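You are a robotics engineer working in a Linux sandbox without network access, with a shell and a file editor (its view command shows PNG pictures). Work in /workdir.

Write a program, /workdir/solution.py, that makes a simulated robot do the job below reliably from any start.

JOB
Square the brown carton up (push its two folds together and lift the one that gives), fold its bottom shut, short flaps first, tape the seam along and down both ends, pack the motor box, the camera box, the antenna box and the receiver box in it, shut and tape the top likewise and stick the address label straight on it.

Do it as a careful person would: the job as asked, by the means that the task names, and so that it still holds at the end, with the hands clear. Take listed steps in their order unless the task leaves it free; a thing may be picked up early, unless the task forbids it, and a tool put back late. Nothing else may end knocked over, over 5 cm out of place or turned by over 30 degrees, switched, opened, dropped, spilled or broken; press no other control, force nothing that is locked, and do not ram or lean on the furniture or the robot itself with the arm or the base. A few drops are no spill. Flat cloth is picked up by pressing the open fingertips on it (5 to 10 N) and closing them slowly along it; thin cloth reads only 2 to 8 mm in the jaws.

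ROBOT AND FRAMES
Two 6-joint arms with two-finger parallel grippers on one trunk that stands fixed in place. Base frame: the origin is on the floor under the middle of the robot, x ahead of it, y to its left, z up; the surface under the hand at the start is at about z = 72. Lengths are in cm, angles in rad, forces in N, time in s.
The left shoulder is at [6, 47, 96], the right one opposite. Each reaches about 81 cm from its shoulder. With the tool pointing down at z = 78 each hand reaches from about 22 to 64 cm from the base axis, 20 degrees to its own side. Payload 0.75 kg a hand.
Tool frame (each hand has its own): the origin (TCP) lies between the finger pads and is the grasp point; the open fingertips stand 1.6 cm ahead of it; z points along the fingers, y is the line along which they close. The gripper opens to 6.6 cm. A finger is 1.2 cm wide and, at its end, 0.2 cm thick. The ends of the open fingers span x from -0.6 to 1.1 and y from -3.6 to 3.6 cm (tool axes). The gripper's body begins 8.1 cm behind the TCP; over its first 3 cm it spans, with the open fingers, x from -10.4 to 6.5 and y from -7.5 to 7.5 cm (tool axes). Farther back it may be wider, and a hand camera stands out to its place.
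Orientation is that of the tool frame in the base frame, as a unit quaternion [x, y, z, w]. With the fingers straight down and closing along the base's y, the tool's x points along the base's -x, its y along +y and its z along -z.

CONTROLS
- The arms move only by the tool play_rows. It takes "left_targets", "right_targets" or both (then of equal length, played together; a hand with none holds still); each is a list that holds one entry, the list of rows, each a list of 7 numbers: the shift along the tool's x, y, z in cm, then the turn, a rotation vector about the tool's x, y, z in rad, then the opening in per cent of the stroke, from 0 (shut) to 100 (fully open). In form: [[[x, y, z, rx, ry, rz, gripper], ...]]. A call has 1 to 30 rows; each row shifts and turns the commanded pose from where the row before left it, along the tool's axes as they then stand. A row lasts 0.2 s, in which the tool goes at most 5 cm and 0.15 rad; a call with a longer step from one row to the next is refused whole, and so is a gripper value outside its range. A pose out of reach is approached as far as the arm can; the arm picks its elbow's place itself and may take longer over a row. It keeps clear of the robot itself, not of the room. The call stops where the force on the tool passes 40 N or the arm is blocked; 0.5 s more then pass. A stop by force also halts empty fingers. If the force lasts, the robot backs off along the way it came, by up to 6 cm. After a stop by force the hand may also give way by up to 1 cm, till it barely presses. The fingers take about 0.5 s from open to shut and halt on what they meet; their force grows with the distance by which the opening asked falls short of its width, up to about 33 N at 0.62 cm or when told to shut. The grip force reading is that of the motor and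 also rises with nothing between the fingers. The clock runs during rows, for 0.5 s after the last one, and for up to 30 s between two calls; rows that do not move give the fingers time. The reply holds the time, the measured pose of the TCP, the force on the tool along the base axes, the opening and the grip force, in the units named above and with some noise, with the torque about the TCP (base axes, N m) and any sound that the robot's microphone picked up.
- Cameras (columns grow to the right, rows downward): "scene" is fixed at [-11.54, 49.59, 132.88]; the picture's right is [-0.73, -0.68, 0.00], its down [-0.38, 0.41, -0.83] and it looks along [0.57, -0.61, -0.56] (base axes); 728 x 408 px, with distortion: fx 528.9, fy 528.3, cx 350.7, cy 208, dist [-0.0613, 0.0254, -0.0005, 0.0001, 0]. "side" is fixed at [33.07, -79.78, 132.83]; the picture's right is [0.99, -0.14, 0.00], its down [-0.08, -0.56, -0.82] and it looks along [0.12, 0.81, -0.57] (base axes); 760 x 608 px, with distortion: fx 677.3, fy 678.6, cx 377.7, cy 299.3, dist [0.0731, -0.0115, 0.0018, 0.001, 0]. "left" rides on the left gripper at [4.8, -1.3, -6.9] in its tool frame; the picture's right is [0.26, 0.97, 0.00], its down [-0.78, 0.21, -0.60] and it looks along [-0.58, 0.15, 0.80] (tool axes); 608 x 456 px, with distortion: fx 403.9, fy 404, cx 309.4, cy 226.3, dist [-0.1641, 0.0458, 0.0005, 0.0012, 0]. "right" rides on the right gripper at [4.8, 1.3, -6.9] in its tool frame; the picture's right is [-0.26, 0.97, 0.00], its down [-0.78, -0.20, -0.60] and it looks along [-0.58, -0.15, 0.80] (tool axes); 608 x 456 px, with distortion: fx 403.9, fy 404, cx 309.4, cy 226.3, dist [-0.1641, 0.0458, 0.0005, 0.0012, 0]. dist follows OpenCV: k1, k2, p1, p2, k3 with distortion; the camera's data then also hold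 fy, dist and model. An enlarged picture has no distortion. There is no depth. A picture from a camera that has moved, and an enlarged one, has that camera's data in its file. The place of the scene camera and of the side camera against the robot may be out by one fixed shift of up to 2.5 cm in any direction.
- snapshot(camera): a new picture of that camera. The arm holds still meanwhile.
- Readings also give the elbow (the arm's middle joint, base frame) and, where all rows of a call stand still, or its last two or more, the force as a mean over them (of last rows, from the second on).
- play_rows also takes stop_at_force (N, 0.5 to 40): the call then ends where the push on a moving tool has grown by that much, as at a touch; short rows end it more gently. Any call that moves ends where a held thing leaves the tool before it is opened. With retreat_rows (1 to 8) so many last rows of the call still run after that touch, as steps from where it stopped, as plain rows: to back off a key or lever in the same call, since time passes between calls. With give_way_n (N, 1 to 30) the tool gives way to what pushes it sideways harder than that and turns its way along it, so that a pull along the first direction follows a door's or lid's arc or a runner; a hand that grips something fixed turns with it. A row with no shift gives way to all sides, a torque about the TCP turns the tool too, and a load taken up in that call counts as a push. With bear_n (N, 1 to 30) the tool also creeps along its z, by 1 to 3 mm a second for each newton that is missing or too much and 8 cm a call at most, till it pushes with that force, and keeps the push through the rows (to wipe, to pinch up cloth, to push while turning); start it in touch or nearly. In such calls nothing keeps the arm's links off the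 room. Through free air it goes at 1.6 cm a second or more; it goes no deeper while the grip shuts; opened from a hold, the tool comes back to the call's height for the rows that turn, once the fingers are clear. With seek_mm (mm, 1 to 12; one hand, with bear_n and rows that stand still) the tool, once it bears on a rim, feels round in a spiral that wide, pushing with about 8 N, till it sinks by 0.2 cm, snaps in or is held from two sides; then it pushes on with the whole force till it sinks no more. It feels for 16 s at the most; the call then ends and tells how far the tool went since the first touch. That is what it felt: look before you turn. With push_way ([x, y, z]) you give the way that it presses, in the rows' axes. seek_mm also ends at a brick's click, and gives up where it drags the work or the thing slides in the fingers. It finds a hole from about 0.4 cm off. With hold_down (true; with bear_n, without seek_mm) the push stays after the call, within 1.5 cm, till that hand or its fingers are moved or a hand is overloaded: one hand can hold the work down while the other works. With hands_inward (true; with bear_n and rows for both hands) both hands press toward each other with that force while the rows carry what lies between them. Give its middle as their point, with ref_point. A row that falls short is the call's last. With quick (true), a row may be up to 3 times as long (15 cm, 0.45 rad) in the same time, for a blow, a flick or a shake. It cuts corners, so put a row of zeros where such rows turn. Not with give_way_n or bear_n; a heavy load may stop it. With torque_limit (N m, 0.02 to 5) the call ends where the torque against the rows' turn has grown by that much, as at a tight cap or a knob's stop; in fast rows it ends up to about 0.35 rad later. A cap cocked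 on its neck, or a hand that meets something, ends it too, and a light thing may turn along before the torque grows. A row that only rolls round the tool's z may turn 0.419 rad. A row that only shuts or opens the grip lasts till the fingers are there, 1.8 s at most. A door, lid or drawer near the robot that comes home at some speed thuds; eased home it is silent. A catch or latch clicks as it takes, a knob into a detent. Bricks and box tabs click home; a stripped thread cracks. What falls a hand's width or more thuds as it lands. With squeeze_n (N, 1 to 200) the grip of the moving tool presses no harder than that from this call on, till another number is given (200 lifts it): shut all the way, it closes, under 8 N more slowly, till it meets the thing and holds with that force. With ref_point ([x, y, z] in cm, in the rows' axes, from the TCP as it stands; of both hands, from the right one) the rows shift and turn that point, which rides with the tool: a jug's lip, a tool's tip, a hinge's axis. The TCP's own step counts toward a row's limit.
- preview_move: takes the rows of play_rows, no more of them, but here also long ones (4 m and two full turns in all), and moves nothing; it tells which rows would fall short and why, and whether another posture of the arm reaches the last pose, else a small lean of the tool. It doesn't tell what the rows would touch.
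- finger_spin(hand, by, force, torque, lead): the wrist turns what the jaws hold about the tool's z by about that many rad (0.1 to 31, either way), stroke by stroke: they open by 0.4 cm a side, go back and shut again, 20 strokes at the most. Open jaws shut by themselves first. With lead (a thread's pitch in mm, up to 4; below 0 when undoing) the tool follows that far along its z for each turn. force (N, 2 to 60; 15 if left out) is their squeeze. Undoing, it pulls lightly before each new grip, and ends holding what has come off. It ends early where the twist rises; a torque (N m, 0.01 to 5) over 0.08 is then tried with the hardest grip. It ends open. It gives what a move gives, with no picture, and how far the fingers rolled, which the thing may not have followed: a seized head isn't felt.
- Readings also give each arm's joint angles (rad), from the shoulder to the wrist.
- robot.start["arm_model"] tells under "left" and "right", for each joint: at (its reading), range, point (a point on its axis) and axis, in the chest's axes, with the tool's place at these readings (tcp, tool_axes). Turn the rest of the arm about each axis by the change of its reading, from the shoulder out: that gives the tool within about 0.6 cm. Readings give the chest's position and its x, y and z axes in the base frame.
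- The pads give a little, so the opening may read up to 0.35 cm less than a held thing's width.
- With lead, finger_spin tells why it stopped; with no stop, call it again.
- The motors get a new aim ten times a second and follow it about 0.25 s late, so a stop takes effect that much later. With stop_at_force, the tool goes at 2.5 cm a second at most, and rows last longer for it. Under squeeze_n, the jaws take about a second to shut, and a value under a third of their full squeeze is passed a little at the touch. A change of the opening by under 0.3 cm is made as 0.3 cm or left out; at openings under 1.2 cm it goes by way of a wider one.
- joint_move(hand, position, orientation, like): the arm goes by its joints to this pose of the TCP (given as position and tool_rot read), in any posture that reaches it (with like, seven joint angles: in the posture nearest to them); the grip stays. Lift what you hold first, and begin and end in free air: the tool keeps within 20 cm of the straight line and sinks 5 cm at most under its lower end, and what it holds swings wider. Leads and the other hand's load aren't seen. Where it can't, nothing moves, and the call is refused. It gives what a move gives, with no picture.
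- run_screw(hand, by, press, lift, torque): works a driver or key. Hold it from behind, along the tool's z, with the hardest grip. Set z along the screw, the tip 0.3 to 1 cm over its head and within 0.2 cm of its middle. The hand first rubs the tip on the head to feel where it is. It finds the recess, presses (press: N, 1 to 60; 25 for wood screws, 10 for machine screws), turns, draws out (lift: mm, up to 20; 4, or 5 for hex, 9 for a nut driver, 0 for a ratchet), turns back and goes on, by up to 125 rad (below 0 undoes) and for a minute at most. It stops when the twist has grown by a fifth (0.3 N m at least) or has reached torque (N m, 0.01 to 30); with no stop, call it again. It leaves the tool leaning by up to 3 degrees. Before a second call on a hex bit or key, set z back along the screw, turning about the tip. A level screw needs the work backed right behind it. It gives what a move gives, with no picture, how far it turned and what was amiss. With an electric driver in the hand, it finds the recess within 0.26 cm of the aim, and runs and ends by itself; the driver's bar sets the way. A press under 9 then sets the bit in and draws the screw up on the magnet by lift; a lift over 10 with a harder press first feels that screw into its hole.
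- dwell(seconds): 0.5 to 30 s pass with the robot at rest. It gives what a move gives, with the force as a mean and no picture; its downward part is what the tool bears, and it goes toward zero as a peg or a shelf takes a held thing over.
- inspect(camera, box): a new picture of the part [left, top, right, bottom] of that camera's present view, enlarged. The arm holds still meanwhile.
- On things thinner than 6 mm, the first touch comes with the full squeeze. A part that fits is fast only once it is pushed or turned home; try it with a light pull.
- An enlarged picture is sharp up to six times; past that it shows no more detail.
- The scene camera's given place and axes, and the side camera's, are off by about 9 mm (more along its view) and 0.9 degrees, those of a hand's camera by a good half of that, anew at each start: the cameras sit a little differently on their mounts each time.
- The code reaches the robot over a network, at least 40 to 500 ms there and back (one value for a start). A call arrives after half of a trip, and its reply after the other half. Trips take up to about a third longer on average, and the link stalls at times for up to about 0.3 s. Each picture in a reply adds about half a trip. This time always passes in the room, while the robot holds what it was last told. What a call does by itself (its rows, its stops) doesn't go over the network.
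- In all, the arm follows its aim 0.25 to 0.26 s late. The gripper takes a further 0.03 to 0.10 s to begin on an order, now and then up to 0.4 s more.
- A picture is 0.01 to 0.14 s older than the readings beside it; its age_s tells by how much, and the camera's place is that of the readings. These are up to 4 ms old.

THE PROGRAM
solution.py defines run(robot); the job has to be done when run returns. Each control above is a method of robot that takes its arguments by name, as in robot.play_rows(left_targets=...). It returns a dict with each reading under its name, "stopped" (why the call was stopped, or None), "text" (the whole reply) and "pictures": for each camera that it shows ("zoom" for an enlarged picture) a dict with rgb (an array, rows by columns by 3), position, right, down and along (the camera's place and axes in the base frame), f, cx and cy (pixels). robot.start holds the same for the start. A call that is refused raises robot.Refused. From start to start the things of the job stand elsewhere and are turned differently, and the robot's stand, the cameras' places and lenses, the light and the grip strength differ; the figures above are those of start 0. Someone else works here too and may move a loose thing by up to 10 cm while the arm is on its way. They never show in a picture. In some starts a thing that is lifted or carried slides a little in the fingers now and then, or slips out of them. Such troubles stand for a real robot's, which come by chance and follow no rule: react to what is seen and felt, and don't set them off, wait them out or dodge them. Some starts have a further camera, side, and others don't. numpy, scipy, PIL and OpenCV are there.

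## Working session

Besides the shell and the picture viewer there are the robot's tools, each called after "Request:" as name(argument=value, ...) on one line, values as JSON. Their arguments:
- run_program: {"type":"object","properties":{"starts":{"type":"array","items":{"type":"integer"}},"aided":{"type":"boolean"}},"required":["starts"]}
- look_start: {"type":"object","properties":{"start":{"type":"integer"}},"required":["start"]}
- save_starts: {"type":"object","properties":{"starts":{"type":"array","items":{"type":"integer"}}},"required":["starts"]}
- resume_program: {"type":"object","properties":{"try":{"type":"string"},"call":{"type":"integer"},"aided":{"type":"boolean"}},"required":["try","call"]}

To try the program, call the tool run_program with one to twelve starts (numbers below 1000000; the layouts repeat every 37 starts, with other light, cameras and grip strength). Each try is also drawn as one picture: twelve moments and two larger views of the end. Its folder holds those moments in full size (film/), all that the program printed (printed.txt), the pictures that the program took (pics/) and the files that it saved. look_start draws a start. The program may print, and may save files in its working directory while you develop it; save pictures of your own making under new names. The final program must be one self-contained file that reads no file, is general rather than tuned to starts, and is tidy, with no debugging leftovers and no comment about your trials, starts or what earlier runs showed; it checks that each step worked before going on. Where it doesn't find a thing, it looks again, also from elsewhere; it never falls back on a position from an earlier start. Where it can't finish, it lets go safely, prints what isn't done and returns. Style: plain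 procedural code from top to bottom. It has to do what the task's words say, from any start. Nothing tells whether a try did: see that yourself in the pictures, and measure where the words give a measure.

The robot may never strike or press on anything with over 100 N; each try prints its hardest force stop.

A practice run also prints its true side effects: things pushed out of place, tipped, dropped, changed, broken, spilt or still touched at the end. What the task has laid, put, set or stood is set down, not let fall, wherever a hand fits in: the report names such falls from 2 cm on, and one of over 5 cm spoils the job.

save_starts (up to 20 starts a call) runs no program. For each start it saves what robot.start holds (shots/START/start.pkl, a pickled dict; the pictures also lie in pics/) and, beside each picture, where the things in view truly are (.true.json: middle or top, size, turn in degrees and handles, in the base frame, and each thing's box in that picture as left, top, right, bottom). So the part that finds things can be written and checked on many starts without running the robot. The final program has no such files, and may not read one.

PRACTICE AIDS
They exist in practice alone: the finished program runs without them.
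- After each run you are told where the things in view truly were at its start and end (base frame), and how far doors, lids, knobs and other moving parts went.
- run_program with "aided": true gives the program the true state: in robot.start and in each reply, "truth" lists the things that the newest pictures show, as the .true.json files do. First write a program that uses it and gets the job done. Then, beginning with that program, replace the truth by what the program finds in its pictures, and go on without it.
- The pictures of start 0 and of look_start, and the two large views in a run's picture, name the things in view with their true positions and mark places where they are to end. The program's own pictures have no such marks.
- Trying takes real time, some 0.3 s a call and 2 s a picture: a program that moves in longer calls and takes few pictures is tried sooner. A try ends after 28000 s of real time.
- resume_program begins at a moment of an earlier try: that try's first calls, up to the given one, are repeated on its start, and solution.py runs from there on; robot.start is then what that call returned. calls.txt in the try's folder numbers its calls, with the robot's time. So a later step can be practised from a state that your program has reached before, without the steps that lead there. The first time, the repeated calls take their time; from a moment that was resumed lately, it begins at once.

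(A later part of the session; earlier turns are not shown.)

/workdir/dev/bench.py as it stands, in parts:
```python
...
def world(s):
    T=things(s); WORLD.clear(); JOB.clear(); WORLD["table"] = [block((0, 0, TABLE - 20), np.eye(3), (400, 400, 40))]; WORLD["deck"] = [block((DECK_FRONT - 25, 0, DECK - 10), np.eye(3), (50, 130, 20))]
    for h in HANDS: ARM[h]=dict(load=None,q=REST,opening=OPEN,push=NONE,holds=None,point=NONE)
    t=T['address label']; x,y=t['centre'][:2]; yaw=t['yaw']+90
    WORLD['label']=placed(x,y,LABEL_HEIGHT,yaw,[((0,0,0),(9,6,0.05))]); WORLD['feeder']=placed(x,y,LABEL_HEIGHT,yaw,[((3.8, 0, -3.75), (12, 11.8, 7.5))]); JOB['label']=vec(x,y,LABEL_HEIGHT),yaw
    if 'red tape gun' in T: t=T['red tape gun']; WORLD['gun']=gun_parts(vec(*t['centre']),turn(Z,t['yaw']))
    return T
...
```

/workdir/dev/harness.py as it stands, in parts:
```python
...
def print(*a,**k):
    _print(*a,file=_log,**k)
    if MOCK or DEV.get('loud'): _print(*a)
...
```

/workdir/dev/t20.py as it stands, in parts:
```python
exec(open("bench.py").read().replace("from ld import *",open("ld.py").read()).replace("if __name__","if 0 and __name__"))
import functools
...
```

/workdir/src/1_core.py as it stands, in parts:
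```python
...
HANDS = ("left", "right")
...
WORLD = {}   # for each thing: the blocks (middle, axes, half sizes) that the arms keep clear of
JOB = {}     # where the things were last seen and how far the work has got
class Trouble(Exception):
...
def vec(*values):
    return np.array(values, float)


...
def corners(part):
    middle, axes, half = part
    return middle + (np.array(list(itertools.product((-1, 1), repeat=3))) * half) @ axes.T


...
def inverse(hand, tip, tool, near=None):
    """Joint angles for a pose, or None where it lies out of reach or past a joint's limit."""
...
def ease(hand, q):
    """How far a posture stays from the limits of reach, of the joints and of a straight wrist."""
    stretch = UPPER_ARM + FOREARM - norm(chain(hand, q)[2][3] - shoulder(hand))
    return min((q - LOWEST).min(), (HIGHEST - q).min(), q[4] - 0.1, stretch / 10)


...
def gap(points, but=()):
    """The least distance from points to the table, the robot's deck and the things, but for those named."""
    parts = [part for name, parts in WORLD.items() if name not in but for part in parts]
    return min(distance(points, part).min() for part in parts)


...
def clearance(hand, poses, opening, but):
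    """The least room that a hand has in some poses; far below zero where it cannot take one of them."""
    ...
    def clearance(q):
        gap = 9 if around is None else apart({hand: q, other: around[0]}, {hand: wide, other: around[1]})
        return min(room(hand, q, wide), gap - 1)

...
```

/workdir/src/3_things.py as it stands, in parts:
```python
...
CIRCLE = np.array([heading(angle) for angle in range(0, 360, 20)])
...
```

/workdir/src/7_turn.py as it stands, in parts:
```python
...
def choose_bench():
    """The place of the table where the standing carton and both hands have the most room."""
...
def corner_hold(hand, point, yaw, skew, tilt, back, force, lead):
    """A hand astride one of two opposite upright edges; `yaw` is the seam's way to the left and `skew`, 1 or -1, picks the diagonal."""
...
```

```bash
cd /workdir && cat src/3_things.py src/4_find.py; cat dev/harness.py; cat dev/r; cat dev/bench.py
```

```text
# ---------------------------------------------------------------- the things

BOXES = {"motor box": ("blue box", (5.2, 5.2, 4.0)), "camera box": ("yellow box", (5.6, 4.4, 3.6)),
         "antenna box": ("green box", (9.2, 3.8, 2.8)), "receiver box": ("red box", (6.6, 4.4, 2.4))}
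LENGTH, BREADTH, HEIGHT, CARD, TOP = 22.74, 15.66, 10.1, 0.36, 5.3
SHORT_FLAP, LONG_FLAP = 6.84, 7.6
FLAPS = ("near", "right", "far", "left")
UNFOLDED = dict.fromkeys((*FLAPS, "under"), 0)
LABEL_HEIGHT, GUN_HEIGHT = 79.5, 74.9
CIRCLE = np.array([heading(angle) for angle in range(0, 360, 20)])


def placed(x, y, z, yaw, parts):
    """Blocks given as (middle, size) in a thing's own axes, put in the base frame."""
    axes = turn(Z, yaw)
    return [block(vec(x, y, z) + axes @ middle, axes, size) for middle, size in parts]


def find_box(name, views, middle, radius):
    """Look for a box within a radius of a point on the surface that it stands on."""
    colour, size = BOXES[name]

    def parts(x, y, yaw):
        return placed(x, y, middle[2], yaw, [(Z * size[2] / 2, size)])

    guess = spot(views, middle[2] + size[2] - 0.5, [(colour, 0, 0, *size[:2], 1), (colour, 0, 0, size[0] + 5, size[1] + 5, -1)],
                 middle, radius, range(0, 180, 10))
    guesses = [guess + (0, 0, more) for more in (0, 45, 90, 135)]
    found, quality = fit(views, lambda *x: [(colour, [corners(part) for part in parts(*x)])], guesses, (0.6, 0.6, 10), 0.3)
    if quality < 0.2 or not in_view(views, parts(*found)):
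        return False
    WORLD[name], JOB[name] = parts(*found), (vec(*found[:2], middle[2]), found[2])
    return True


def flat_carton(x, y, yaw):
    return placed(x, y, TABLE, yaw, [((0, 0, 0.45), (36.3, HEIGHT, 0.9)), ((-3.7, 0, 0.2), (28.9, HEIGHT + 2 * SHORT_FLAP, 0.4)),
                                     ((-7.4, 0, 0.2), (21.5, HEIGHT + 2 * LONG_FLAP, 0.4)),
                                     ((7.4, 0, 1.1), (21.5, HEIGHT + 2 * LONG_FLAP, 0.4))])


def find_flat_carton(views, middle, radius):
    guess = spot(views, TABLE + 0.7, [("brown", 0, 0, 36, 25, 1), ("brown", 0, 0, 42, 31, -0.5)], middle, radius, range(-160, -19, 5))
    found, quality = fit(views, lambda *x: [("brown", [corners(part) for part in flat_carton(*x)])], guess, (1, 1, 3))
    if quality < 0.75 or not in_view(views, flat_carton(*found)):
        return False
    WORLD["carton"], JOB["flat carton"] = flat_carton(*found), (vec(*found[:2], TABLE), found[2])
    return True


def carton_frame(carton):
    """The middle of the carton and its axes: along the seam, across it, and toward the flaps that are worked on."""
    u, place = heading(carton["yaw"]), vec(carton["x"], carton["y"], TABLE)
    if carton["lying"]:
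        return place + BREADTH / 2 * (cos(carton["shear"]) * u + sin(carton["shear"]) * Z), np.column_stack([u, Z, np.cross(u, Z)])
    return place + Z * (HEIGHT / 2 + (0.2 if carton["under"] else LONG_FLAP)), turn(Z, carton["yaw"])


def carton_faces(carton):
    """The walls and flaps as quadrangles; a flap's angle is 0 in line with its wall and 90 when shut."""
    slant = heading(carton["shear"]) * BREADTH / 2
    folds = [X * LENGTH / 2 * a + slant * b for a, b in ((-1, -1), (1, -1), (1, 1), (-1, 1), (-1, -1))]
    faces = []
    for a, b, depth, flap in zip(folds, folds[1:], (LONG_FLAP, SHORT_FLAP) * 2, FLAPS):
        along = unit(b - a)
        inward = vec(-along[1], along[0], 0)
        faces.append([a - Z * HEIGHT / 2, b - Z * HEIGHT / 2, b + Z * HEIGHT / 2, a + Z * HEIGHT / 2])
        for way, angle in ((Z, carton[flap]), (-Z, carton["under"])):
            hinge = way * (HEIGHT / 2 + 0.4 * max(sin(angle), 0))
            rim = hinge + depth * (way * cos(angle) + inward * sin(angle))
            faces.append([a + 0.5 * along + hinge, b - 0.5 * along + hinge, b - 0.5 * along + rim, a + 0.5 * along + rim])
    middle, axes = carton_frame(carton)
    return middle + np.array(faces) @ axes.T


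def set_carton(**changes):
    """Note what is known of the carton, and keep the arms clear of it."""
    carton = JOB["carton"] = {**JOB.get("carton", {}), **changes}
    axes = turn(Z, carton["yaw"])
    local = carton_faces(carton).reshape(-1, 3) @ axes
    WORLD["carton"] = [block(axes @ (local.min(0) + local.max(0)) / 2, axes, np.ptp(local, axis=0))]


def find_carton(free, views, radius):
    """Fit the squared carton's place, and the angles named in `free`, to the pictures."""
    names = [name for name in ("x", "y", "yaw", *free) if name not in FLAPS]
    carton, steps = dict(JOB["carton"]), (1.5, 1.5, 5, 12)[:len(names)]

    def model(*values, **changes):
        faces = carton_faces({**carton, **dict(zip(names, values)), **changes})
        return [("carton", [*faces, faces[::3].reshape(-1, 3)])]

    guess = vec(*[carton[name] for name in names])
    around = [guess + np.pad((*heading(way)[:2] * radius * 0.6, yaw), (0, len(names) - 3)) for way in (0, 90, 180, 270) for yaw in (-30, 30)]
    for guesses in (guess, around):
        found, quality = fit(views, model, guesses, steps)
        flaps = [flap for flap in FLAPS if flap in free]
        for flap in flaps * 2:
            expected = JOB["carton"][flap]
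            carton[flap] = max(expected + np.arange(-180, 181, 6), key=lambda angle: -1e9 if not -95 < angle < 100 else
                               agreement(views, model(*found, **{flap: angle}))[0] - 2 * abs(angle - expected))
            found, quality = fit(views, model, found, np.divide(steps, 2)) if flap == flaps[-1] else (found, quality)
        if quality > 0.77:
            set_carton(**{**carton, **dict(zip(names, found))})
            return in_view(views, WORLD["carton"])
    return False


def find_label(views, middle, radius, least=0.45):
    """Look for the label on its feeder; its yaw points toward the feeder."""
    def parts(x, y, yaw):
        return placed(x, y, LABEL_HEIGHT, yaw, [((0, 0, 0), (9, 6, 0.05)), ((4.15, 0, -3.75), (10.9, 11.7, 7.5))])

    patches = [("white", 1.5, 0, 6, 6, 1.5), ("dark", 7.2, 0, 5, 11.5, 1), ("dark", 2, 4.5, 6, 2.6, 0.5), ("dark", 2, -4.5, 6, 2.6, 0.5)]
    guess = spot(views, LABEL_HEIGHT, patches, middle, radius, range(-50, 51, 5))
    found, quality = fit(views, lambda *x: [(colour, [corners(part)]) for colour, part in zip(("white", "dark"), parts(*x))],
                         guess, (0.6, 0.6, 4))
    if quality < least or not in_view(views, parts(*found)[:1]):
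        return False
    WORLD["label"], WORLD["feeder"] = parts(*found)[:1], placed(*found[:2], LABEL_HEIGHT, found[2], [((3.8, 0, -3.75), (12, 11.8, 7.5))])
    JOB["label"] = vec(*found[:2], LABEL_HEIGHT), found[2]
    return True


def gun_layers(origin, axes):
    """The tape gun's coloured parts, seen from the side of its red hub; its x runs from the handle to the roller."""
    def drum(radius, low, high):
        return origin + np.vstack([vec(3.85, 1, z) + radius * CIRCLE for z in (low, high)]) @ axes.T

    handle = corners(block(origin + axes @ vec(-8.55, -1.6, 0), axes, (12.6, 2.1, 3.4)))
    return [("red", [drum(3.55, 2.4, 2.5), handle]), ("orange", [drum(5.4, -2.4, 2.4)])]


def gun_parts(origin, axes):
    parts = [((-8.5, -1.6, 0), (12.8, 2.2, 3.6)), ((3.85, 1, 0), (10.7, 6, 5.8)), ((3.85, 1, 0), (6, 10.7, 5.8)), ((11.4, -3.2, 0), (8.6, 6.1, 5.8))]
    return [block(origin + axes @ middle, axes, size) for middle, size in parts]


def find_gun(views, middle, radius):
    patches = [("red", 3.85, 1, 5, 5, 1), ("red", -8.5, -1.6, 12, 2, 1), ("orange", 3.85, 1, 11, 11, 1.5), ("red", -8.5, -1.6, 14, 7, -1)]
    guess = spot(views, TABLE + 5, patches, middle, radius, range(-60, 61, 5))
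    (x, y, yaw), quality = fit(views, lambda x, y, yaw: gun_layers(vec(x, y, GUN_HEIGHT), turn(Z, yaw)), guess, (0.6, 0.6, 3), 0.2)
    parts = gun_parts(vec(x, y, GUN_HEIGHT), turn(Z, yaw))
    if quality < (0.4 if radius > 5 else 0.1) or not in_view(views, parts[:2]):
        return False
    WORLD["gun"], JOB["gun"] = parts, (vec(x, y, GUN_HEIGHT), yaw)
    return True


def find_leaflet(points):
    """The tall leaflet at the back, as a block behind the leaning plane that holds the most landmarks."""
    points = np.array([point for point in points if point[0] > 55 and abs(point[1] + 15) < 45 and gap(point[None]) > 1.8]).reshape(-1, 3)
    planes = []
    for yaw in range(-40, 41, 2):
        depths = points @ turn(Z, yaw) @ turn(Y, 20) @ X
        planes += [(np.sum(np.abs(depths - depth) < 0.6), yaw, depth) for depth in depths[::10]]
    count, yaw, depth = max(planes, default=(0, 0, 0))
    if count < 40:
        return block((80, -15, TABLE), np.eye(3), (36, 70, 56))
    axes = turn(Z, yaw) @ turn(Y, 20)
    local = points @ axes
    left = np.percentile(local[np.abs(local[:, 0] - depth) < 0.6, 1], 95) + 3
    foot = (TABLE - depth * axes[2, 0]) / axes[2, 2]
    return block(axes @ vec(depth + 10, left - 23, foot + 13), axes, (20, 46, 32))


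# ---------------------------------------------------------------- looking

SIGHT = {hand: frame(vec(-0.43, -0.12 * SIDE[hand], 0.9), Y) for hand in HANDS}
SURVEY = {
    "left": [(0.78, 0.15, 1.3, 0.42, 1.1, 1.03), (0.77, 0.53, 0.82, 0.11, 1.68, 0.44), (0.65, 0.6, 1.08, 0.06, 1.23, -0.9),
             (0.86, 0.19, 1.18, -0.58, 1.79, -1.64), (0.99, 0.34, 1.65, -1.13, 1.08, -0.97), (0.91, 0.19, 1.77, -0.53, 0.74, -0.89),
             (-0.03, 0.02, 1.83, 0.98, 1.67, 0.28), (-0.45, 0.14, 2.23, 1.61, 1.62, 0.32)],
    "right": [(0.82, 0.2, 1.48, -0.1, 1.56, 1.27), (0.21, 0.03, 1.75, 0.89, 1.37, 1.0), (-0.14, 0.06, 1.6, 1.15, 1.26, 1.27),
              (-0.36, 0.51, 1.62, 1.42, 1.83, 0.97), (-0.44, 0.07, 1.52, 0.26, 2.0, -0.37), (0.16, 0.02, 2.07, 0.86, 1.04, -0.89),
              (0.74, 0.12, 1.47, -0.1, 1.21, -0.61), (0.64, 0.59, 0.84, 0.22, 1.54, -0.29)]}


def viewpoint(hand, point, far, around, used, line):
    """The nearest free posture from which a hand's camera sees a point, not close to the places used before.

    Where a line is given, the camera looks along it from its own end if it can.
    """
    options = []
    for slope, azimuth, roll in itertools.product((48, 60, 72), range(0, 360, 30), range(0, 360, 30)):
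        eye = point + far * (cos(slope) * heading(azimuth) + sin(slope) * Z)
        tool = frame(point - eye, heading(roll + 15)) @ SIGHT[hand].T
        q = inverse(hand, eye - tool @ LENS[hand], tool)
        if q is not None and ease(hand, q) > 0.2 and abs(q[3]) < 2 and all(norm(eye - other) > far / 2 for other in used):
            askew = 0.01 * abs(slope - 60) if line is None else 0.05 * slope + 0.04 * abs(wrap(azimuth - bearing(SIDE[hand] * line)))
            options.append((effort(q, ARM[hand]["q"]) + askew, eye, q))
    other_arm = cKDTree(np.vstack(body(OTHER[hand], around, OPEN)))
    for _, eye, q in sorted(options, key=lambda option: option[0]):
        sight = np.linspace(point, eye, 12)
        if (room(hand, q, OPEN) > 3 and other_arm.query(np.vstack(body(hand, q, OPEN) + [sight[4:]]))[0].min() > 5.5
                and gap(sight[2:], ("carton", "gun")) > 1):
            return q, eye
    return None, None


def locate(name, find, hands, point, far, line=None):
    """Look at a point with some hands' cameras till `find` makes out the thing, each time from elsewhere and farther off."""
    used, views = [], []
    for more in (0, 6, 14, 20):
        postures = {hand: ARM[hand]["q"] if hand in hands or busy(hand) else REST for hand in HANDS}
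        ready = []
        for hand in hands:
            q, eye = viewpoint(hand, point, far + more, postures[OTHER[hand]], used, line)
            if q is not None:
                postures[hand], ready, used = q, ready + [hand], used + [eye]
        travel({hand: (q, OPEN) for hand, q in postures.items() if not busy(hand)})
        views = [view for view in views if view["hand"] not in ready] + [picture(hand) for hand in ready]
        if views and find(views, 12 + more):
            return views
    raise Trouble(f"the {name} is not to be seen")


def look_round():
    """Calibrate the arms from pictures all round the table and find the things in them."""
    WORLD["unseen"] = [block((50, 0, TABLE), np.eye(3), (80, 200, 22)), block((80, 0, TABLE), np.eye(3), (36, 200, 56))]
    views = []
    for order in (1, -1):
        for postures in list(zip(*SURVEY.values()))[::order]:
            travel({hand: (np.array(q) - (0, 0.1 * (order < 0), 0, 0, 0, 0), OPEN) for hand, q in zip(HANDS, postures)})
            views += [picture(hand) for hand in HANDS]
        points = calibrate(views)
        if points is not None:
            break
    else:
        raise Trouble("the pictures do not show enough to calibrate the arms")
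    searches = {"label": (find_label, "left", vec(55, 16, LABEL_HEIGHT), 22), "gun": (find_gun, "right", vec(50, -55, TABLE), 22),
                "flat carton": (find_flat_carton, "right", vec(44, -22, TABLE), 22)}
    searches.update({name: (partial(find_box, name), "left", vec(43, 12, TABLE), 32) for name in BOXES})
    for name, (find, hand, middle, radius) in searches.items():
        if not find(views, middle, radius):
            locate(name, lambda views, _: find(views, middle, radius), [hand], middle, 42)
    del WORLD["unseen"]
    WORLD["leaflet"] = [find_leaflet(points)]




# ================= development harness
import pickle, time, traceback
np.set_printoptions(precision=2,suppress=True,linewidth=200)
DEV=dict(T={},n=0,views=[],fresh={},t0=time.time())
def _note(r):
    DEV['fresh']={t['name']:t for t in r.get('truth') or []}
    for n,t in DEV['fresh'].items(): DEV['T'][n]=dict(t,at=r.get('time_s',LINK.get('reply',{}).get('time_s',0)))
class Spy:
    def __init__(s,robot): s.robot=robot; s.start=robot.start; s.Refused=robot.Refused; _note(robot.start)
    def __getattr__(s,name):
        f=getattr(s.robot,name)
        def g(**k):
            DEV['n']+=1; r=f(**k); _note(r)
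            for l in r.get('text','').split('\n'):
                if l.startswith('heard'): print('     ',r.get('time_s'),l[:90])
            if r.get('stopped'): print('     ',r['time_s'],'STOP',r['stopped'])
            return r
        return g
_picture=picture
def picture(hand):
    v=_picture(hand)
    d={k:x for k,x in v.items() if k in('hand','lens','read','eye','axes','arms')}
    d.update(jpg=cv2.imencode('.png',v['rgb'])[1],hid=np.packbits(v['hidden']),truth=dict(DEV['T']),fresh=list(DEV['fresh']),t=LINK['reply']['time_s'],n=DEV['n'],
             q={h:read_joints(h) for h in HANDS},w={h:width(h) for h in HANDS},ARM={h:dict(ARM[h]) for h in HANDS},WORLD=dict(WORLD),tag=DEV.get('tag'),job={k:x for k,x in JOB.items()})
    pickle.dump(d,open('view_%04d.pkl'%DEV['n'],'wb'))
    return v
def checkpoint(name):
    pickle.dump(dict(ARM=ARM,WORLD=WORLD,JOB=JOB,reply={k:v for k,v in LINK['reply'].items() if k!='pictures'},n=DEV['n'],T=DEV['T']),open(f'ck_{name}.pkl','wb'))
    print(f'CHECKPOINT {name} call {DEV["n"]} t={LINK["reply"]["time_s"]} real={time.time()-DEV["t0"]:.0f}')
def restore(robot,path):
    c=pickle.load(open('/workdir/runs/'+path,'rb')); WORLD.clear(); ARM.update(c['ARM']); WORLD.update(c['WORLD']); JOB.update(c['JOB']); DEV.update(n=c['n'],T=c['T'])
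    LINK.update(robot=Spy(robot),reply=c['reply'],heard=[]); k=JOB.get('carton',{})
    for h in HANDS: ARM[h].setdefault('holds',None)
    d=max(norm(np.subtract(robot.start[h+'_position'],c['reply'][h+'_position'])) for h in HANDS)
    if d>1: raise SystemExit('REPLAY DIVERGED %.1f'%d)
    if 'short' in k: k.update(left=k['short'],right=k.pop('short'),near=k['long'],far=k.pop('long'))
def show(tag,*hs):
    r=LINK['reply']
    for h in hs or HANDS:
        p=pose(h)[0]; print(f"   {tag} t={r['time_s']} {h[0]} p={p.round(1)} p-aim={p-aim(h)[0]} lag={(lag(h)*1000).round().astype(int)} F={np.round(r[h+'_contact_force'])} w={width(h)}")
def spy(cam='scene'):
    LINK['robot'].snapshot(camera=cam)
def angles():
    T=DEV['T']; ab={'left':'L','right':'R','front':'F','back':'B','bottom':'b','top':'t','wall':'W','flap':''}; now=LINK['reply']['time_s']
    c=T.get('brown carton',{})
    print('   carton',c.get('centre'),c.get('yaw'),c.get('tilt'),' '.join(''.join(ab[w] for w in n.split()[2:])+('=%g' if t['at']>=now-0.5 else '~%g')%t['now'] for n,t in sorted(T.items()) if 'now' in t and n.startswith('brown') and ('top' if JOB['carton']['under'] else 'bottom') in n))
def now(): return LINK['reply']['time_s']
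def _watch(fn,key,truth,period,off=lambda t:0,dyaw=0):
    f=globals()[fn]
    def g(*a):
        t0=time.process_time(); ok=f(*a); k=key or a[0]; t=DEV['T'].get(truth or k)
        if not ok: print('    ',now(),fn,k,'NOT FOUND q=%.2f'%DEV.get('q',9))
        elif t: print('    ',now(),k,'err',(JOB[k][0]-t['centre']-off(t))[:2].round(1),'yaw %.1f'%wrap(JOB[k][1]-t['yaw']-dyaw,90 if k=='motor box' else period),'q=%.2f'%DEV.get('q',9),'cpu %.1f'%(time.process_time()-t0),'' if (truth or k) in DEV['fresh'] else '(old)')
        return ok
    globals()[fn]=g
_fit=fit
def fit(*a,**k):
    r=_fit(*a,**k); DEV['q']=r[1]; return r
_watch('find_box',None,None,180); _watch('find_flat_carton','flat carton','brown carton',360,lambda t:7.6*heading(t['yaw']))
_watch('find_label','label','address label',360,dyaw=90); _watch('find_gun','gun','red tape gun',360)
_fc=find_carton
def find_carton(*a):
    t0=time.process_time(); ok=_fc(*a); c=JOB['carton']; t=DEV['T'].get('brown carton'); m,ax=carton_frame(c); e=''
    if t and 'brown carton' in DEV['fresh']:
        fronts=[m+sg*(BREADTH/2-0.18)*(ax@heading(c['shear'])) for sg in(1,-1)]; e=min((f-t['centre'] for f in fronts),key=norm).round(1); e=f"err {e} yaw {wrap(c['yaw']-t['yaw'],180):.1f}"
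    print('    ',now(),'carton','' if ok else 'NOT FOUND',' '.join('%s %.1f'%(k,c[k]) for k in('x','y','yaw')),*('%s%.0f'%(k[0].upper(),c[k]) for k in a[0]),e,'q=%.2f cpu %.1f'%(DEV['q'],time.process_time()-t0)); return ok
MOCK=__import__('os').getcwd()=='/tmp/mock'
_print=print; _log=open('log.txt','w',buffering=1); DEV.update(depth=0,seen={},skip=None,troubles=[],stop=None,ck=None)
def print(*a,**k):
    _print(*a,file=_log,**k)
    if MOCK or DEV.get('loud'): _print(*a)
_run,_attempt,_connect=run,attempt,connect
class Enough(Exception): pass
def attempt(step,*a):
    if DEV['depth'] or step is let_go: return _attempt(_noting(step),*a) if step is not let_go else _attempt(step,*a)
    n=step.__name__; DEV['seen'][n]=DEV['seen'].get(n,0)+1; tag=n+str(DEV['seen'][n])
    if DEV['skip']:
        if DEV['skip']!=tag and not (n=='park_box' and DEV['skip'].startswith(n)): return
        DEV['skip']=None; restore(LINK['robot'].robot,DEV['ck'])
    elif DEV['stop']==tag: raise Enough()
    else: checkpoint(tag)
    DEV['depth']+=1; DEV['step']=tag
    try: return _attempt(_noting(step),*a)
    finally:
        DEV['depth']-=1
        if 'carton' in JOB and not MOCK: angles()
def _noting(step):
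    def f(*a):
        try: return step(*a)
        except (Trouble,LINK['robot'].Refused) as e:
            tb=traceback.extract_tb(e.__traceback__); DEV['troubles'].append('%s@%d %s: %s'%(DEV['step'],DEV['n'],'>'.join(x.name for x in tb[2:5]),str(e)[:60]))
            print('TROUBLE',now(),'call',DEV['n'],' > '.join('%s:%d'%(x.name,x.lineno) for x in tb[1:]),e)
            if not MOCK: spy(); show('at')
            raise
    f.__name__=step.__name__; return f
def connect(robot):
    if DEV['ck']: restore(robot,DEV['ck'])
    else: _connect(Spy(robot))
def whole(robot,ck=None,stop=None):
    DEV.update(ck=ck,skip=ck and ck.split('/ck_')[1][:-4],stop=stop); _run(robot); checkpoint('end')
def run(robot):
    try: main(robot)
    except Enough: checkpoint(DEV['stop'])
    except Exception:
        e=traceback.format_exc(); print(e); _print(e[-500:])
    _print('END',DEV.get('step'),'t',LINK['reply']['time_s'],'calls',DEV['n'],'real %.0f'%(time.time()-DEV['t0']),*['\n '+t for t in DEV['troubles'][:6]])
if __import__('os').getcwd()=='/tmp/mock':
    def locate(name,find,hands,point,far,line=None):
        postures={hand: ARM[hand]["q"] if hand in hands or busy(hand) else REST for hand in HANDS}
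        for hand in hands:
            q,eye=viewpoint(hand,point,far,postures[OTHER[hand]],[],line)
            if q is None: print('MOCK: no viewpoint',name,hand)
            else: postures[hand]=q
        travel({hand: (q, OPEN) for hand, q in postures.items() if not busy(hand)})
        if name=='carton' and JOB.get('carton',{}).get('shear',0)>80: set_carton(shear=90)
        return []
    def settle(*a,**k): pass
    def learn(hand): pass
    def spy(cam=0): pass
    def angles(): pass
    def check_hold(*a): pass
def true_carton():
    t=DEV['T']['brown carton']; c=JOB['carton']; m,ax=carton_frame(c); yaw=c['yaw']+wrap(t['yaw']-c['yaw'],180); u=heading(yaw); v=np.cross(Z,u)
    return min((np.array(t['centre'])+sg*7.65*v for sg in(1,-1)),key=lambda p:norm(p-m)),u,v
def see(tag):
    spy(); t=DEV['T']['red tape gun']; c=np.array(t['centre']); d=c-t['handles'][0]; tip,tool=pose('right'); old='' if 'red tape gun' in DEV['fresh'] else 'OLD'
    if 'hung' in JOB and ARM['right']['load'] is not None:
        gz=unit(np.cross(d,tool[:,1])); gx=turn(gz,-10.3)@unit(d); gy=np.cross(gz,gx); P=c+14.4*gx-5.05*gy; l=gx@tool; s=''
        if 'carton' in JOB: M,u,v=true_carton(); r=P-M-5.5*Z; s='uvz %s'%vec(r@u,r@v,r[2]).round(1)
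        print('  %s t=%s roller'%(tag,now()),s,'swivel %.1f (%.1f) play %.1f'%(np.degrees(np.arctan2(l[0],l[2])),JOB['hung'][0],np.degrees(np.arcsin(l[1]))),'off model',((P-tip)@tool-ARM['right']['point']).round(1),'F',np.round(LINK['reply']['right_contact_force']),'w',width('right'),'grip',LINK['reply']['right_grasp_force'],old)
    else: print('  ',tag,'gun',t['centre'],t['yaw'],t.get('tilt'),old)
def tapes():
    for n,t in DEV['T'].items():
        if 'tape' in n and n!='red tape gun': print('   TAPE',{k:x for k,x in t.items() if k!='box'})
if __import__('os').getcwd()=='/tmp/mock':
    def find_gun(*a): return True
    def find_box(*a): return True
    def find_label(*a): return True
    def picture(h): return None
    def measure_gun(): note_gun(float(__import__('os').environ.get('SW',-6)),1.8,0.9)
    def check_gun(): pass
    def see(t): pass
    def pose(hand): return aim(hand)
def log():
    if __import__('os').getcwd()=='/tmp/mock': return
    spy(); M,u,v=true_carton(); print('   M',M,'yaw %.0f'%bearing(u),'tilt',DEV['T']['brown carton']['tilt'],*[f"{h[0]} uvz={((pose(h)[0]-M)@np.column_stack([u,v,Z])).round(1)} err={(pose(h)[0]-aim(h)[0]).round(1)}" for h in HANDS])
def gunlog(tag):
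    if __import__('os').getcwd()=='/tmp/mock': return
    spy(); t=DEV['T']['red tape gun']; tip,tool=pose('right'); print('  ',tag,'handle in tool',((np.array(t['handles'][0])-tip)@tool).round(1),'centre',((np.array(t['centre'])-tip)@tool).round(1),'c',t['centre'],'yaw',t['yaw'],'tilt',t.get('tilt'),'w',width('right'),'err',(tip-aim('right')[0]).round(1),'F',np.round(LINK['reply']['right_contact_force']),'' if 'red tape gun' in DEV['fresh'] else 'OLD')
def boxes():
    if __import__('os').getcwd()=='/tmp/mock': return
    M,u,v=true_carton()
    for n in BOXES:
        t=DEV['T'][n]; print('   ',n,((np.array(t['centre'])-M)@np.column_stack([u,v,Z])+(0,0,M[2]-BOXES[n][1][2]/2)).round(1),'yaw %.0f'%wrap(t['yaw']-bearing(u),180),'tilt',t.get('tilt'),'' if n in DEV['fresh'] else 'OLD',end=';')
    print()
def lab(tag):
    if __import__('os').getcwd()=='/tmp/mock': return
    spy(); t=DEV['T']['address label']; M,u,v=true_carton(); ax=np.column_stack([u,v,Z])
    print('   label',tag,((np.array(t['centre'])-M)@ax).round(1),'askew %.0f'%wrap(t['yaw']+90-bearing(u),180),'tilt',t.get('tilt'),t.get('foot_top_z'),'left tip',((pose('left')[0]-M)@ax).round(1),'M',M.round(1),'' if 'address label' in DEV['fresh'] else 'OLD')
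if __import__('os').getcwd()=='/tmp/mock':
    def sees_laid_label(slope): JOB["laid"]=label_place(JOB["pinch"][0]),0; return True
    def agreement(*a): return 1,1
def twlog(tag,plan):
    if __import__('os').getcwd()=='/tmp/mock': return
    spy(); t=DEV['T']['brown carton']; u=heading(t['yaw']); d=lambda f:f('left')[0]-f('right')[0]; m=lambda f:(f('left')[0]+f('right')[0])/2
    print('   tw',tag,'plan %.1f'%plan,'true-plan %.1f'%wrap(t['yaw']-plan,180),'hands-aim %.1f'%wrap(bearing(d(pose))-bearing(d(aim))),'span %.1f'%(norm(d(pose))-norm(d(aim))),'mid err',(m(pose)-m(aim)).round(1),'mid',m(pose).round(1),'true',(t['centre']+7.65*np.cross(u,Z)).round(1))
def flog(tag):
    if MOCK: return
    spy(); M,u,v=true_carton(); print('  ',tag,*[f"{h[0]} err={((pose(h)[0]-aim(h)[0])@np.column_stack([u,v,Z])).round(1)}" for h in HANDS],end=''); angles()
#!/bin/bash
# r [ck [stop]] : build the whole-job dev version
cd /workdir; python3 - "$@" > dev/m0.py <<'P'
import sys,os
a=sys.argv[1:]+['','']
print("def main(robot):\n    DEV['loud']=%r; whole(robot,%r,%r)"%(bool(os.environ.get('LOUD')),a[0] if a[0] not in('','-') else None,a[1] or None))
P
dev/mk dev/m0.py
from ld import *
def world(s):
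    T=things(s); WORLD.clear(); JOB.clear(); WORLD["table"] = [block((0, 0, TABLE - 20), np.eye(3), (400, 400, 40))]; WORLD["deck"] = [block((DECK_FRONT - 25, 0, DECK - 10), np.eye(3), (50, 130, 20))]
    for h in HANDS: ARM[h]=dict(load=None,q=REST,opening=OPEN,push=NONE,holds=None,point=NONE)
    t=T['address label']; x,y=t['centre'][:2]; yaw=t['yaw']+90
    WORLD['label']=placed(x,y,LABEL_HEIGHT,yaw,[((0,0,0),(9,6,0.05))]); WORLD['feeder']=placed(x,y,LABEL_HEIGHT,yaw,[((3.8, 0, -3.75), (12, 11.8, 7.5))]); JOB['label']=vec(x,y,LABEL_HEIGHT),yaw
    if 'red tape gun' in T: t=T['red tape gun']; WORLD['gun']=gun_parts(vec(*t['centre']),turn(Z,t['yaw']))
    return T
if __name__=='__main__':
    B={}
    for s in range(37): world(s); choose_bench(); B.setdefault(tuple(JOB['bench'][:2].astype(int).tolist()),[]).append(s)
    print(B)
```

```bash
cd /workdir/dev && cat ld.py | head -30; cat > t21.py <<'E'
exec(open("bench.py").read().replace("from ld import *",open("ld.py").read()).replace("if __name__","if 0 and __name__"))
def best(hand,pt,diag,skew):
    o=[]
    for t in (30,40,50,60,70):
        ps=[corner_hold(hand,pt+r*Z,diag-34.6*skew,skew,t,b,0,0)[:2] for b,r in((4,5),(3,0),(0,0))]
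        c=clearance(hand,ps,4,('carton',))
        e=min(ease(hand,inverse(hand,*p)) for p in ps) if c>-50 else -9
        o.append((min(c,3,e*10),c,e,t))
    return max(o)
for s in (0,4,7,12,13,20,24,30):
  world(s); choose_bench(); b=JOB['bench']; print(s,b,'feeder',np.round(corners(WORLD['feeder'][0])[:,:2].min(0),0))
  for z in (80.3,87.6):
    R=[]
    for dx in (-1,0,1,2,3,4):
      for dy in (-2,0,2,4):
        pt=vec(b[0]+dx,b[1]+dy,z); g=gap(pt*(1,1,0)+np.vstack([14*CIRCLE+Z*zz for zz in (73,79)]),('table','carton'))
        for D in (150,154,158,162):
            m=min(min(best(h,pt,D,-1)[0],best(h,pt,D-110.8,1)[0]) for h in HANDS)
            R.append((round(min(m,g),1),dx,dy,D))
    print('  ',z,'at bench',[r[0] for r in R if r[1]==0 and r[2]==0],'best',sorted(R)[::-1][:6])
E
time python3 t21.py
```

```text
"load the sources as one namespace: from ld import *"
import glob,pickle,json,sys,time
for _f in sorted(glob.glob('/workdir/src/[0-9]*.py')): exec(compile(open(_f).read(),_f,'exec'),globals())
np.set_printoptions(precision=2,suppress=True,linewidth=200)
def things(s):
    T={}
    for f in sorted(glob.glob(f'/workdir/shots/{s}/pics/*.true.json')):
        for t in json.load(open(f))['things']: T[t['name']]=t
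    return T
class Still:
    def __init__(s,r): s.start=r
    def snapshot(s,camera): return s.start
def plates(c):
    out=[]
    for f in carton_faces(c):
        a,b=f[1]-f[0],f[3]-f[0]; ax=np.column_stack([unit(a),unit(b),unit(np.cross(a,b))]); out.append(block(f.mean(0),ax,(norm(a),norm(b),0.36)))
    return out
PN=['Nw','Nf','Nu','Rw','Rf','Ru','Fw','Ff','Fu','Lw','Lf','Lu']; BN=['f-','f+','rail','lens','D405','wrist','arm','load']
def touch(hand,tip,tool,opening,c,skip=1.5):
    ARM.setdefault(hand,dict(load=None)); q=inverse(hand,tip,tool)
    if q is None: return 'None'
    best=[]
    for n,part in zip(BN,body(hand,q,opening)):
        if n[0]=='f': part=part[(tip-part)@tool[:,2]>skip]
        best+=[(distance(part,p).min(),n,m) for p,m in zip(plates(c),PN)]
    f=min(b for b in best if b[1][0]=='f'); r=min(b for b in best if b[1][0]!='f')
    return 'e%.2f q6 %.1f %s/%s %.1f %s/%s %.1f'%(ease(hand,q),q[5],f[1],f[2],f[0],r[1],r[2],r[0])
def report(tag,stage,c,skip=1.5):
    qs={h:inverse(h,*stage[h][:2]) for h in stage}
    t=[touch(h,*stage[h][:2],stage[h][2] or 0,c,skip) for h in stage]
0 [ 39. -10.  72.] feeder [52.  7.]
   80.3 at bench [np.float64(1.3), np.float64(1.7), np.float64(1.3), np.float64(0.9)] best [(np.float64(2.5), 1, 4, 154), (np.float64(2.4), 2, 0, 162), (np.float64(2.3), 2, 2, 158), (np.float64(2.2), 1, 2, 154), (np.float64(2.1), 2, 4, 154), (np.float64(2.1), 1, 4, 150)]
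   87.6 at bench [np.float64(2.4), 3, 3, 2.5] best [(3, 1, 4, 150), (3, 0, 4, 154), (3, 0, 4, 150), (3, 0, 2, 154), (3, 0, 2, 150), (3, 0, 0, 158)]
4 [ 39. -10.  72.] feeder [57. 18.]
   80.3 at bench [np.float64(1.3), np.float64(1.7), np.float64(1.3), np.float64(0.9)] best [(np.float64(2.5), 1, 4, 154), (np.float64(2.4), 2, 0, 162), (np.float64(2.3), 2, 4, 154), (np.float64(2.3), 2, 2, 158), (np.float64(2.2), 1, 2, 154), (np.float64(2.1), 1, 4, 150)]
   87.6 at bench [np.float64(2.4), 3, 3, 2.5] best [(3, 1, 4, 150), (3, 0, 4, 154), (3, 0, 4, 150), (3, 0, 2, 154), (3, 0, 2, 150), (3, 0, 0, 158)]
7 [ 37. -10.  72.] feeder [51.  6.]
   80.3 at bench [np.float64(0.7), np.float64(0.1), np.float64(-0.0), np.float64(-0.3)] best [(np.float64(2.0), 4, 0, 162), (np.float64(2.0), 3, 0, 158), (np.float64(1.9), 2, 2, 150), (np.float64(1.8), 4, 0, 158), (np.float64(1.8), 4, -2, 162), (np.float64(1.8), 3, 2, 154)]
   87.6 at bench [3, 3, 3, 3] best [(3, 2, 2, 154), (3, 2, 2, 150), (3, 2, 0, 158), (3, 2, 0, 154), (3, 2, -2, 162), (3, 2, -2, 158)]
12 [ 37. -16.  72.] feeder [48. 12.]
   80.3 at bench [-99.0, np.float64(0.1), np.float64(-0.0), np.float64(-0.3)] best [(np.float64(1.8), 4, 4, 162), (np.float64(1.7), 3, 4, 162), (np.float64(1.7), 3, 2, 162), (np.float64(1.6), 3, 4, 158), (np.float64(1.4), 2, 4, 154), (np.float64(1.3), 4, 2, 162)]
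   87.6 at bench [np.float64(1.2), np.float64(2.1), np.float64(2.7), 3] best [(3, 2, 4, 162), (3, 2, 4, 158), (3, 2, 2, 162), (3, 1, 4, 162), (3, 1, 4, 158), (3, 1, 2, 162)]
13 [ 37. -14.  72.] feeder [46. 10.]
   80.3 at bench [np.float64(0.7), np.float64(0.1), np.float64(-0.0), np.float64(-0.3)] best [(np.float64(2.4), 4, 4, 162), (np.float64(2.0), 3, 4, 158), (np.float64(1.8), 4, 4, 158), (np.float64(1.8), 4, 2, 162), (np.float64(1.7), 3, 4, 162), (np.float64(1.7), 3, 2, 162)]
   87.6 at bench [np.float64(2.0), np.float64(2.7), 3, 3] best [(3, 2, 4, 158), (3, 2, 4, 154), (3, 2, 2, 162), (3, 2, 2, 158), (3, 2, 0, 162), (3, 1, 4, 162)]
20 [ 37. -17.  72.] feeder [46. 11.]
   80.3 at bench [-99.0, -99.0, np.float64(-0.0), np.float64(-0.3)] best [(np.float64(1.7), 3, 4, 162), (np.float64(1.6), 4, 4, 162), (np.float64(1.3), 3, 4, 158), (np.float64(1.3), 3, 2, 162), (np.float64(1.3), 2, 4, 158), (np.float64(1.1), 2, 2, 158)]
   87.6 at bench [np.float64(0.7), np.float64(1.7), np.float64(2.4), 3] best [(3, 2, 4, 162), (3, 1, 4, 162), (3, 1, 4, 158), (3, 1, 2, 162), (3, 0, 4, 162), (3, 0, 4, 158)]
24 [ 38. -14.  72.] feeder [48. 17.]
   80.3 at bench [-99.0, np.float64(0.9), np.float64(0.6), np.float64(0.2)] best [(np.float64(2.4), 3, 4, 162), (np.float64(2.0), 2, 4, 158), (np.float64(1.8), 3, 4, 158), (np.float64(1.8), 3, 2, 162), (np.float64(1.7), 2, 4, 162), (np.float64(1.7), 2, 2, 162)]
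   87.6 at bench [np.float64(1.5), np.float64(2.3), np.float64(3.0), 3] best [(3, 1, 4, 158), (3, 1, 4, 154), (3, 1, 2, 162), (3, 1, 2, 158), (3, 1, 0, 162), (3, 0, 4, 162)]
30 [ 37. -14.  72.] feeder [49. -1.]
   80.3 at bench [np.float64(0.7), np.float64(0.1), np.float64(-0.0), np.float64(-0.3)] best [(np.float64(1.0), 3, -2, 162), (np.float64(1.0), 2, 0, 158), (np.float64(0.9), 2, 2, 162), (np.float64(0.9), 2, 0, 162), (np.float64(0.9), 2, -2, 162), (np.float64(0.9), 1, 2, 154)]
   87.6 at bench [np.float64(2.0), np.float64(2.7), 3, 3] best [(3, 2, 0, 162), (3, 1, 0, 162), (np.float64(3.0), 1, 0, 158), (np.float64(3.0), 1, -2, 162), (3, 0, 2, 162), (3, 0, 2, 158)]
real	1m12.654s
user	1m12.703s
sys	0m0.064s
```

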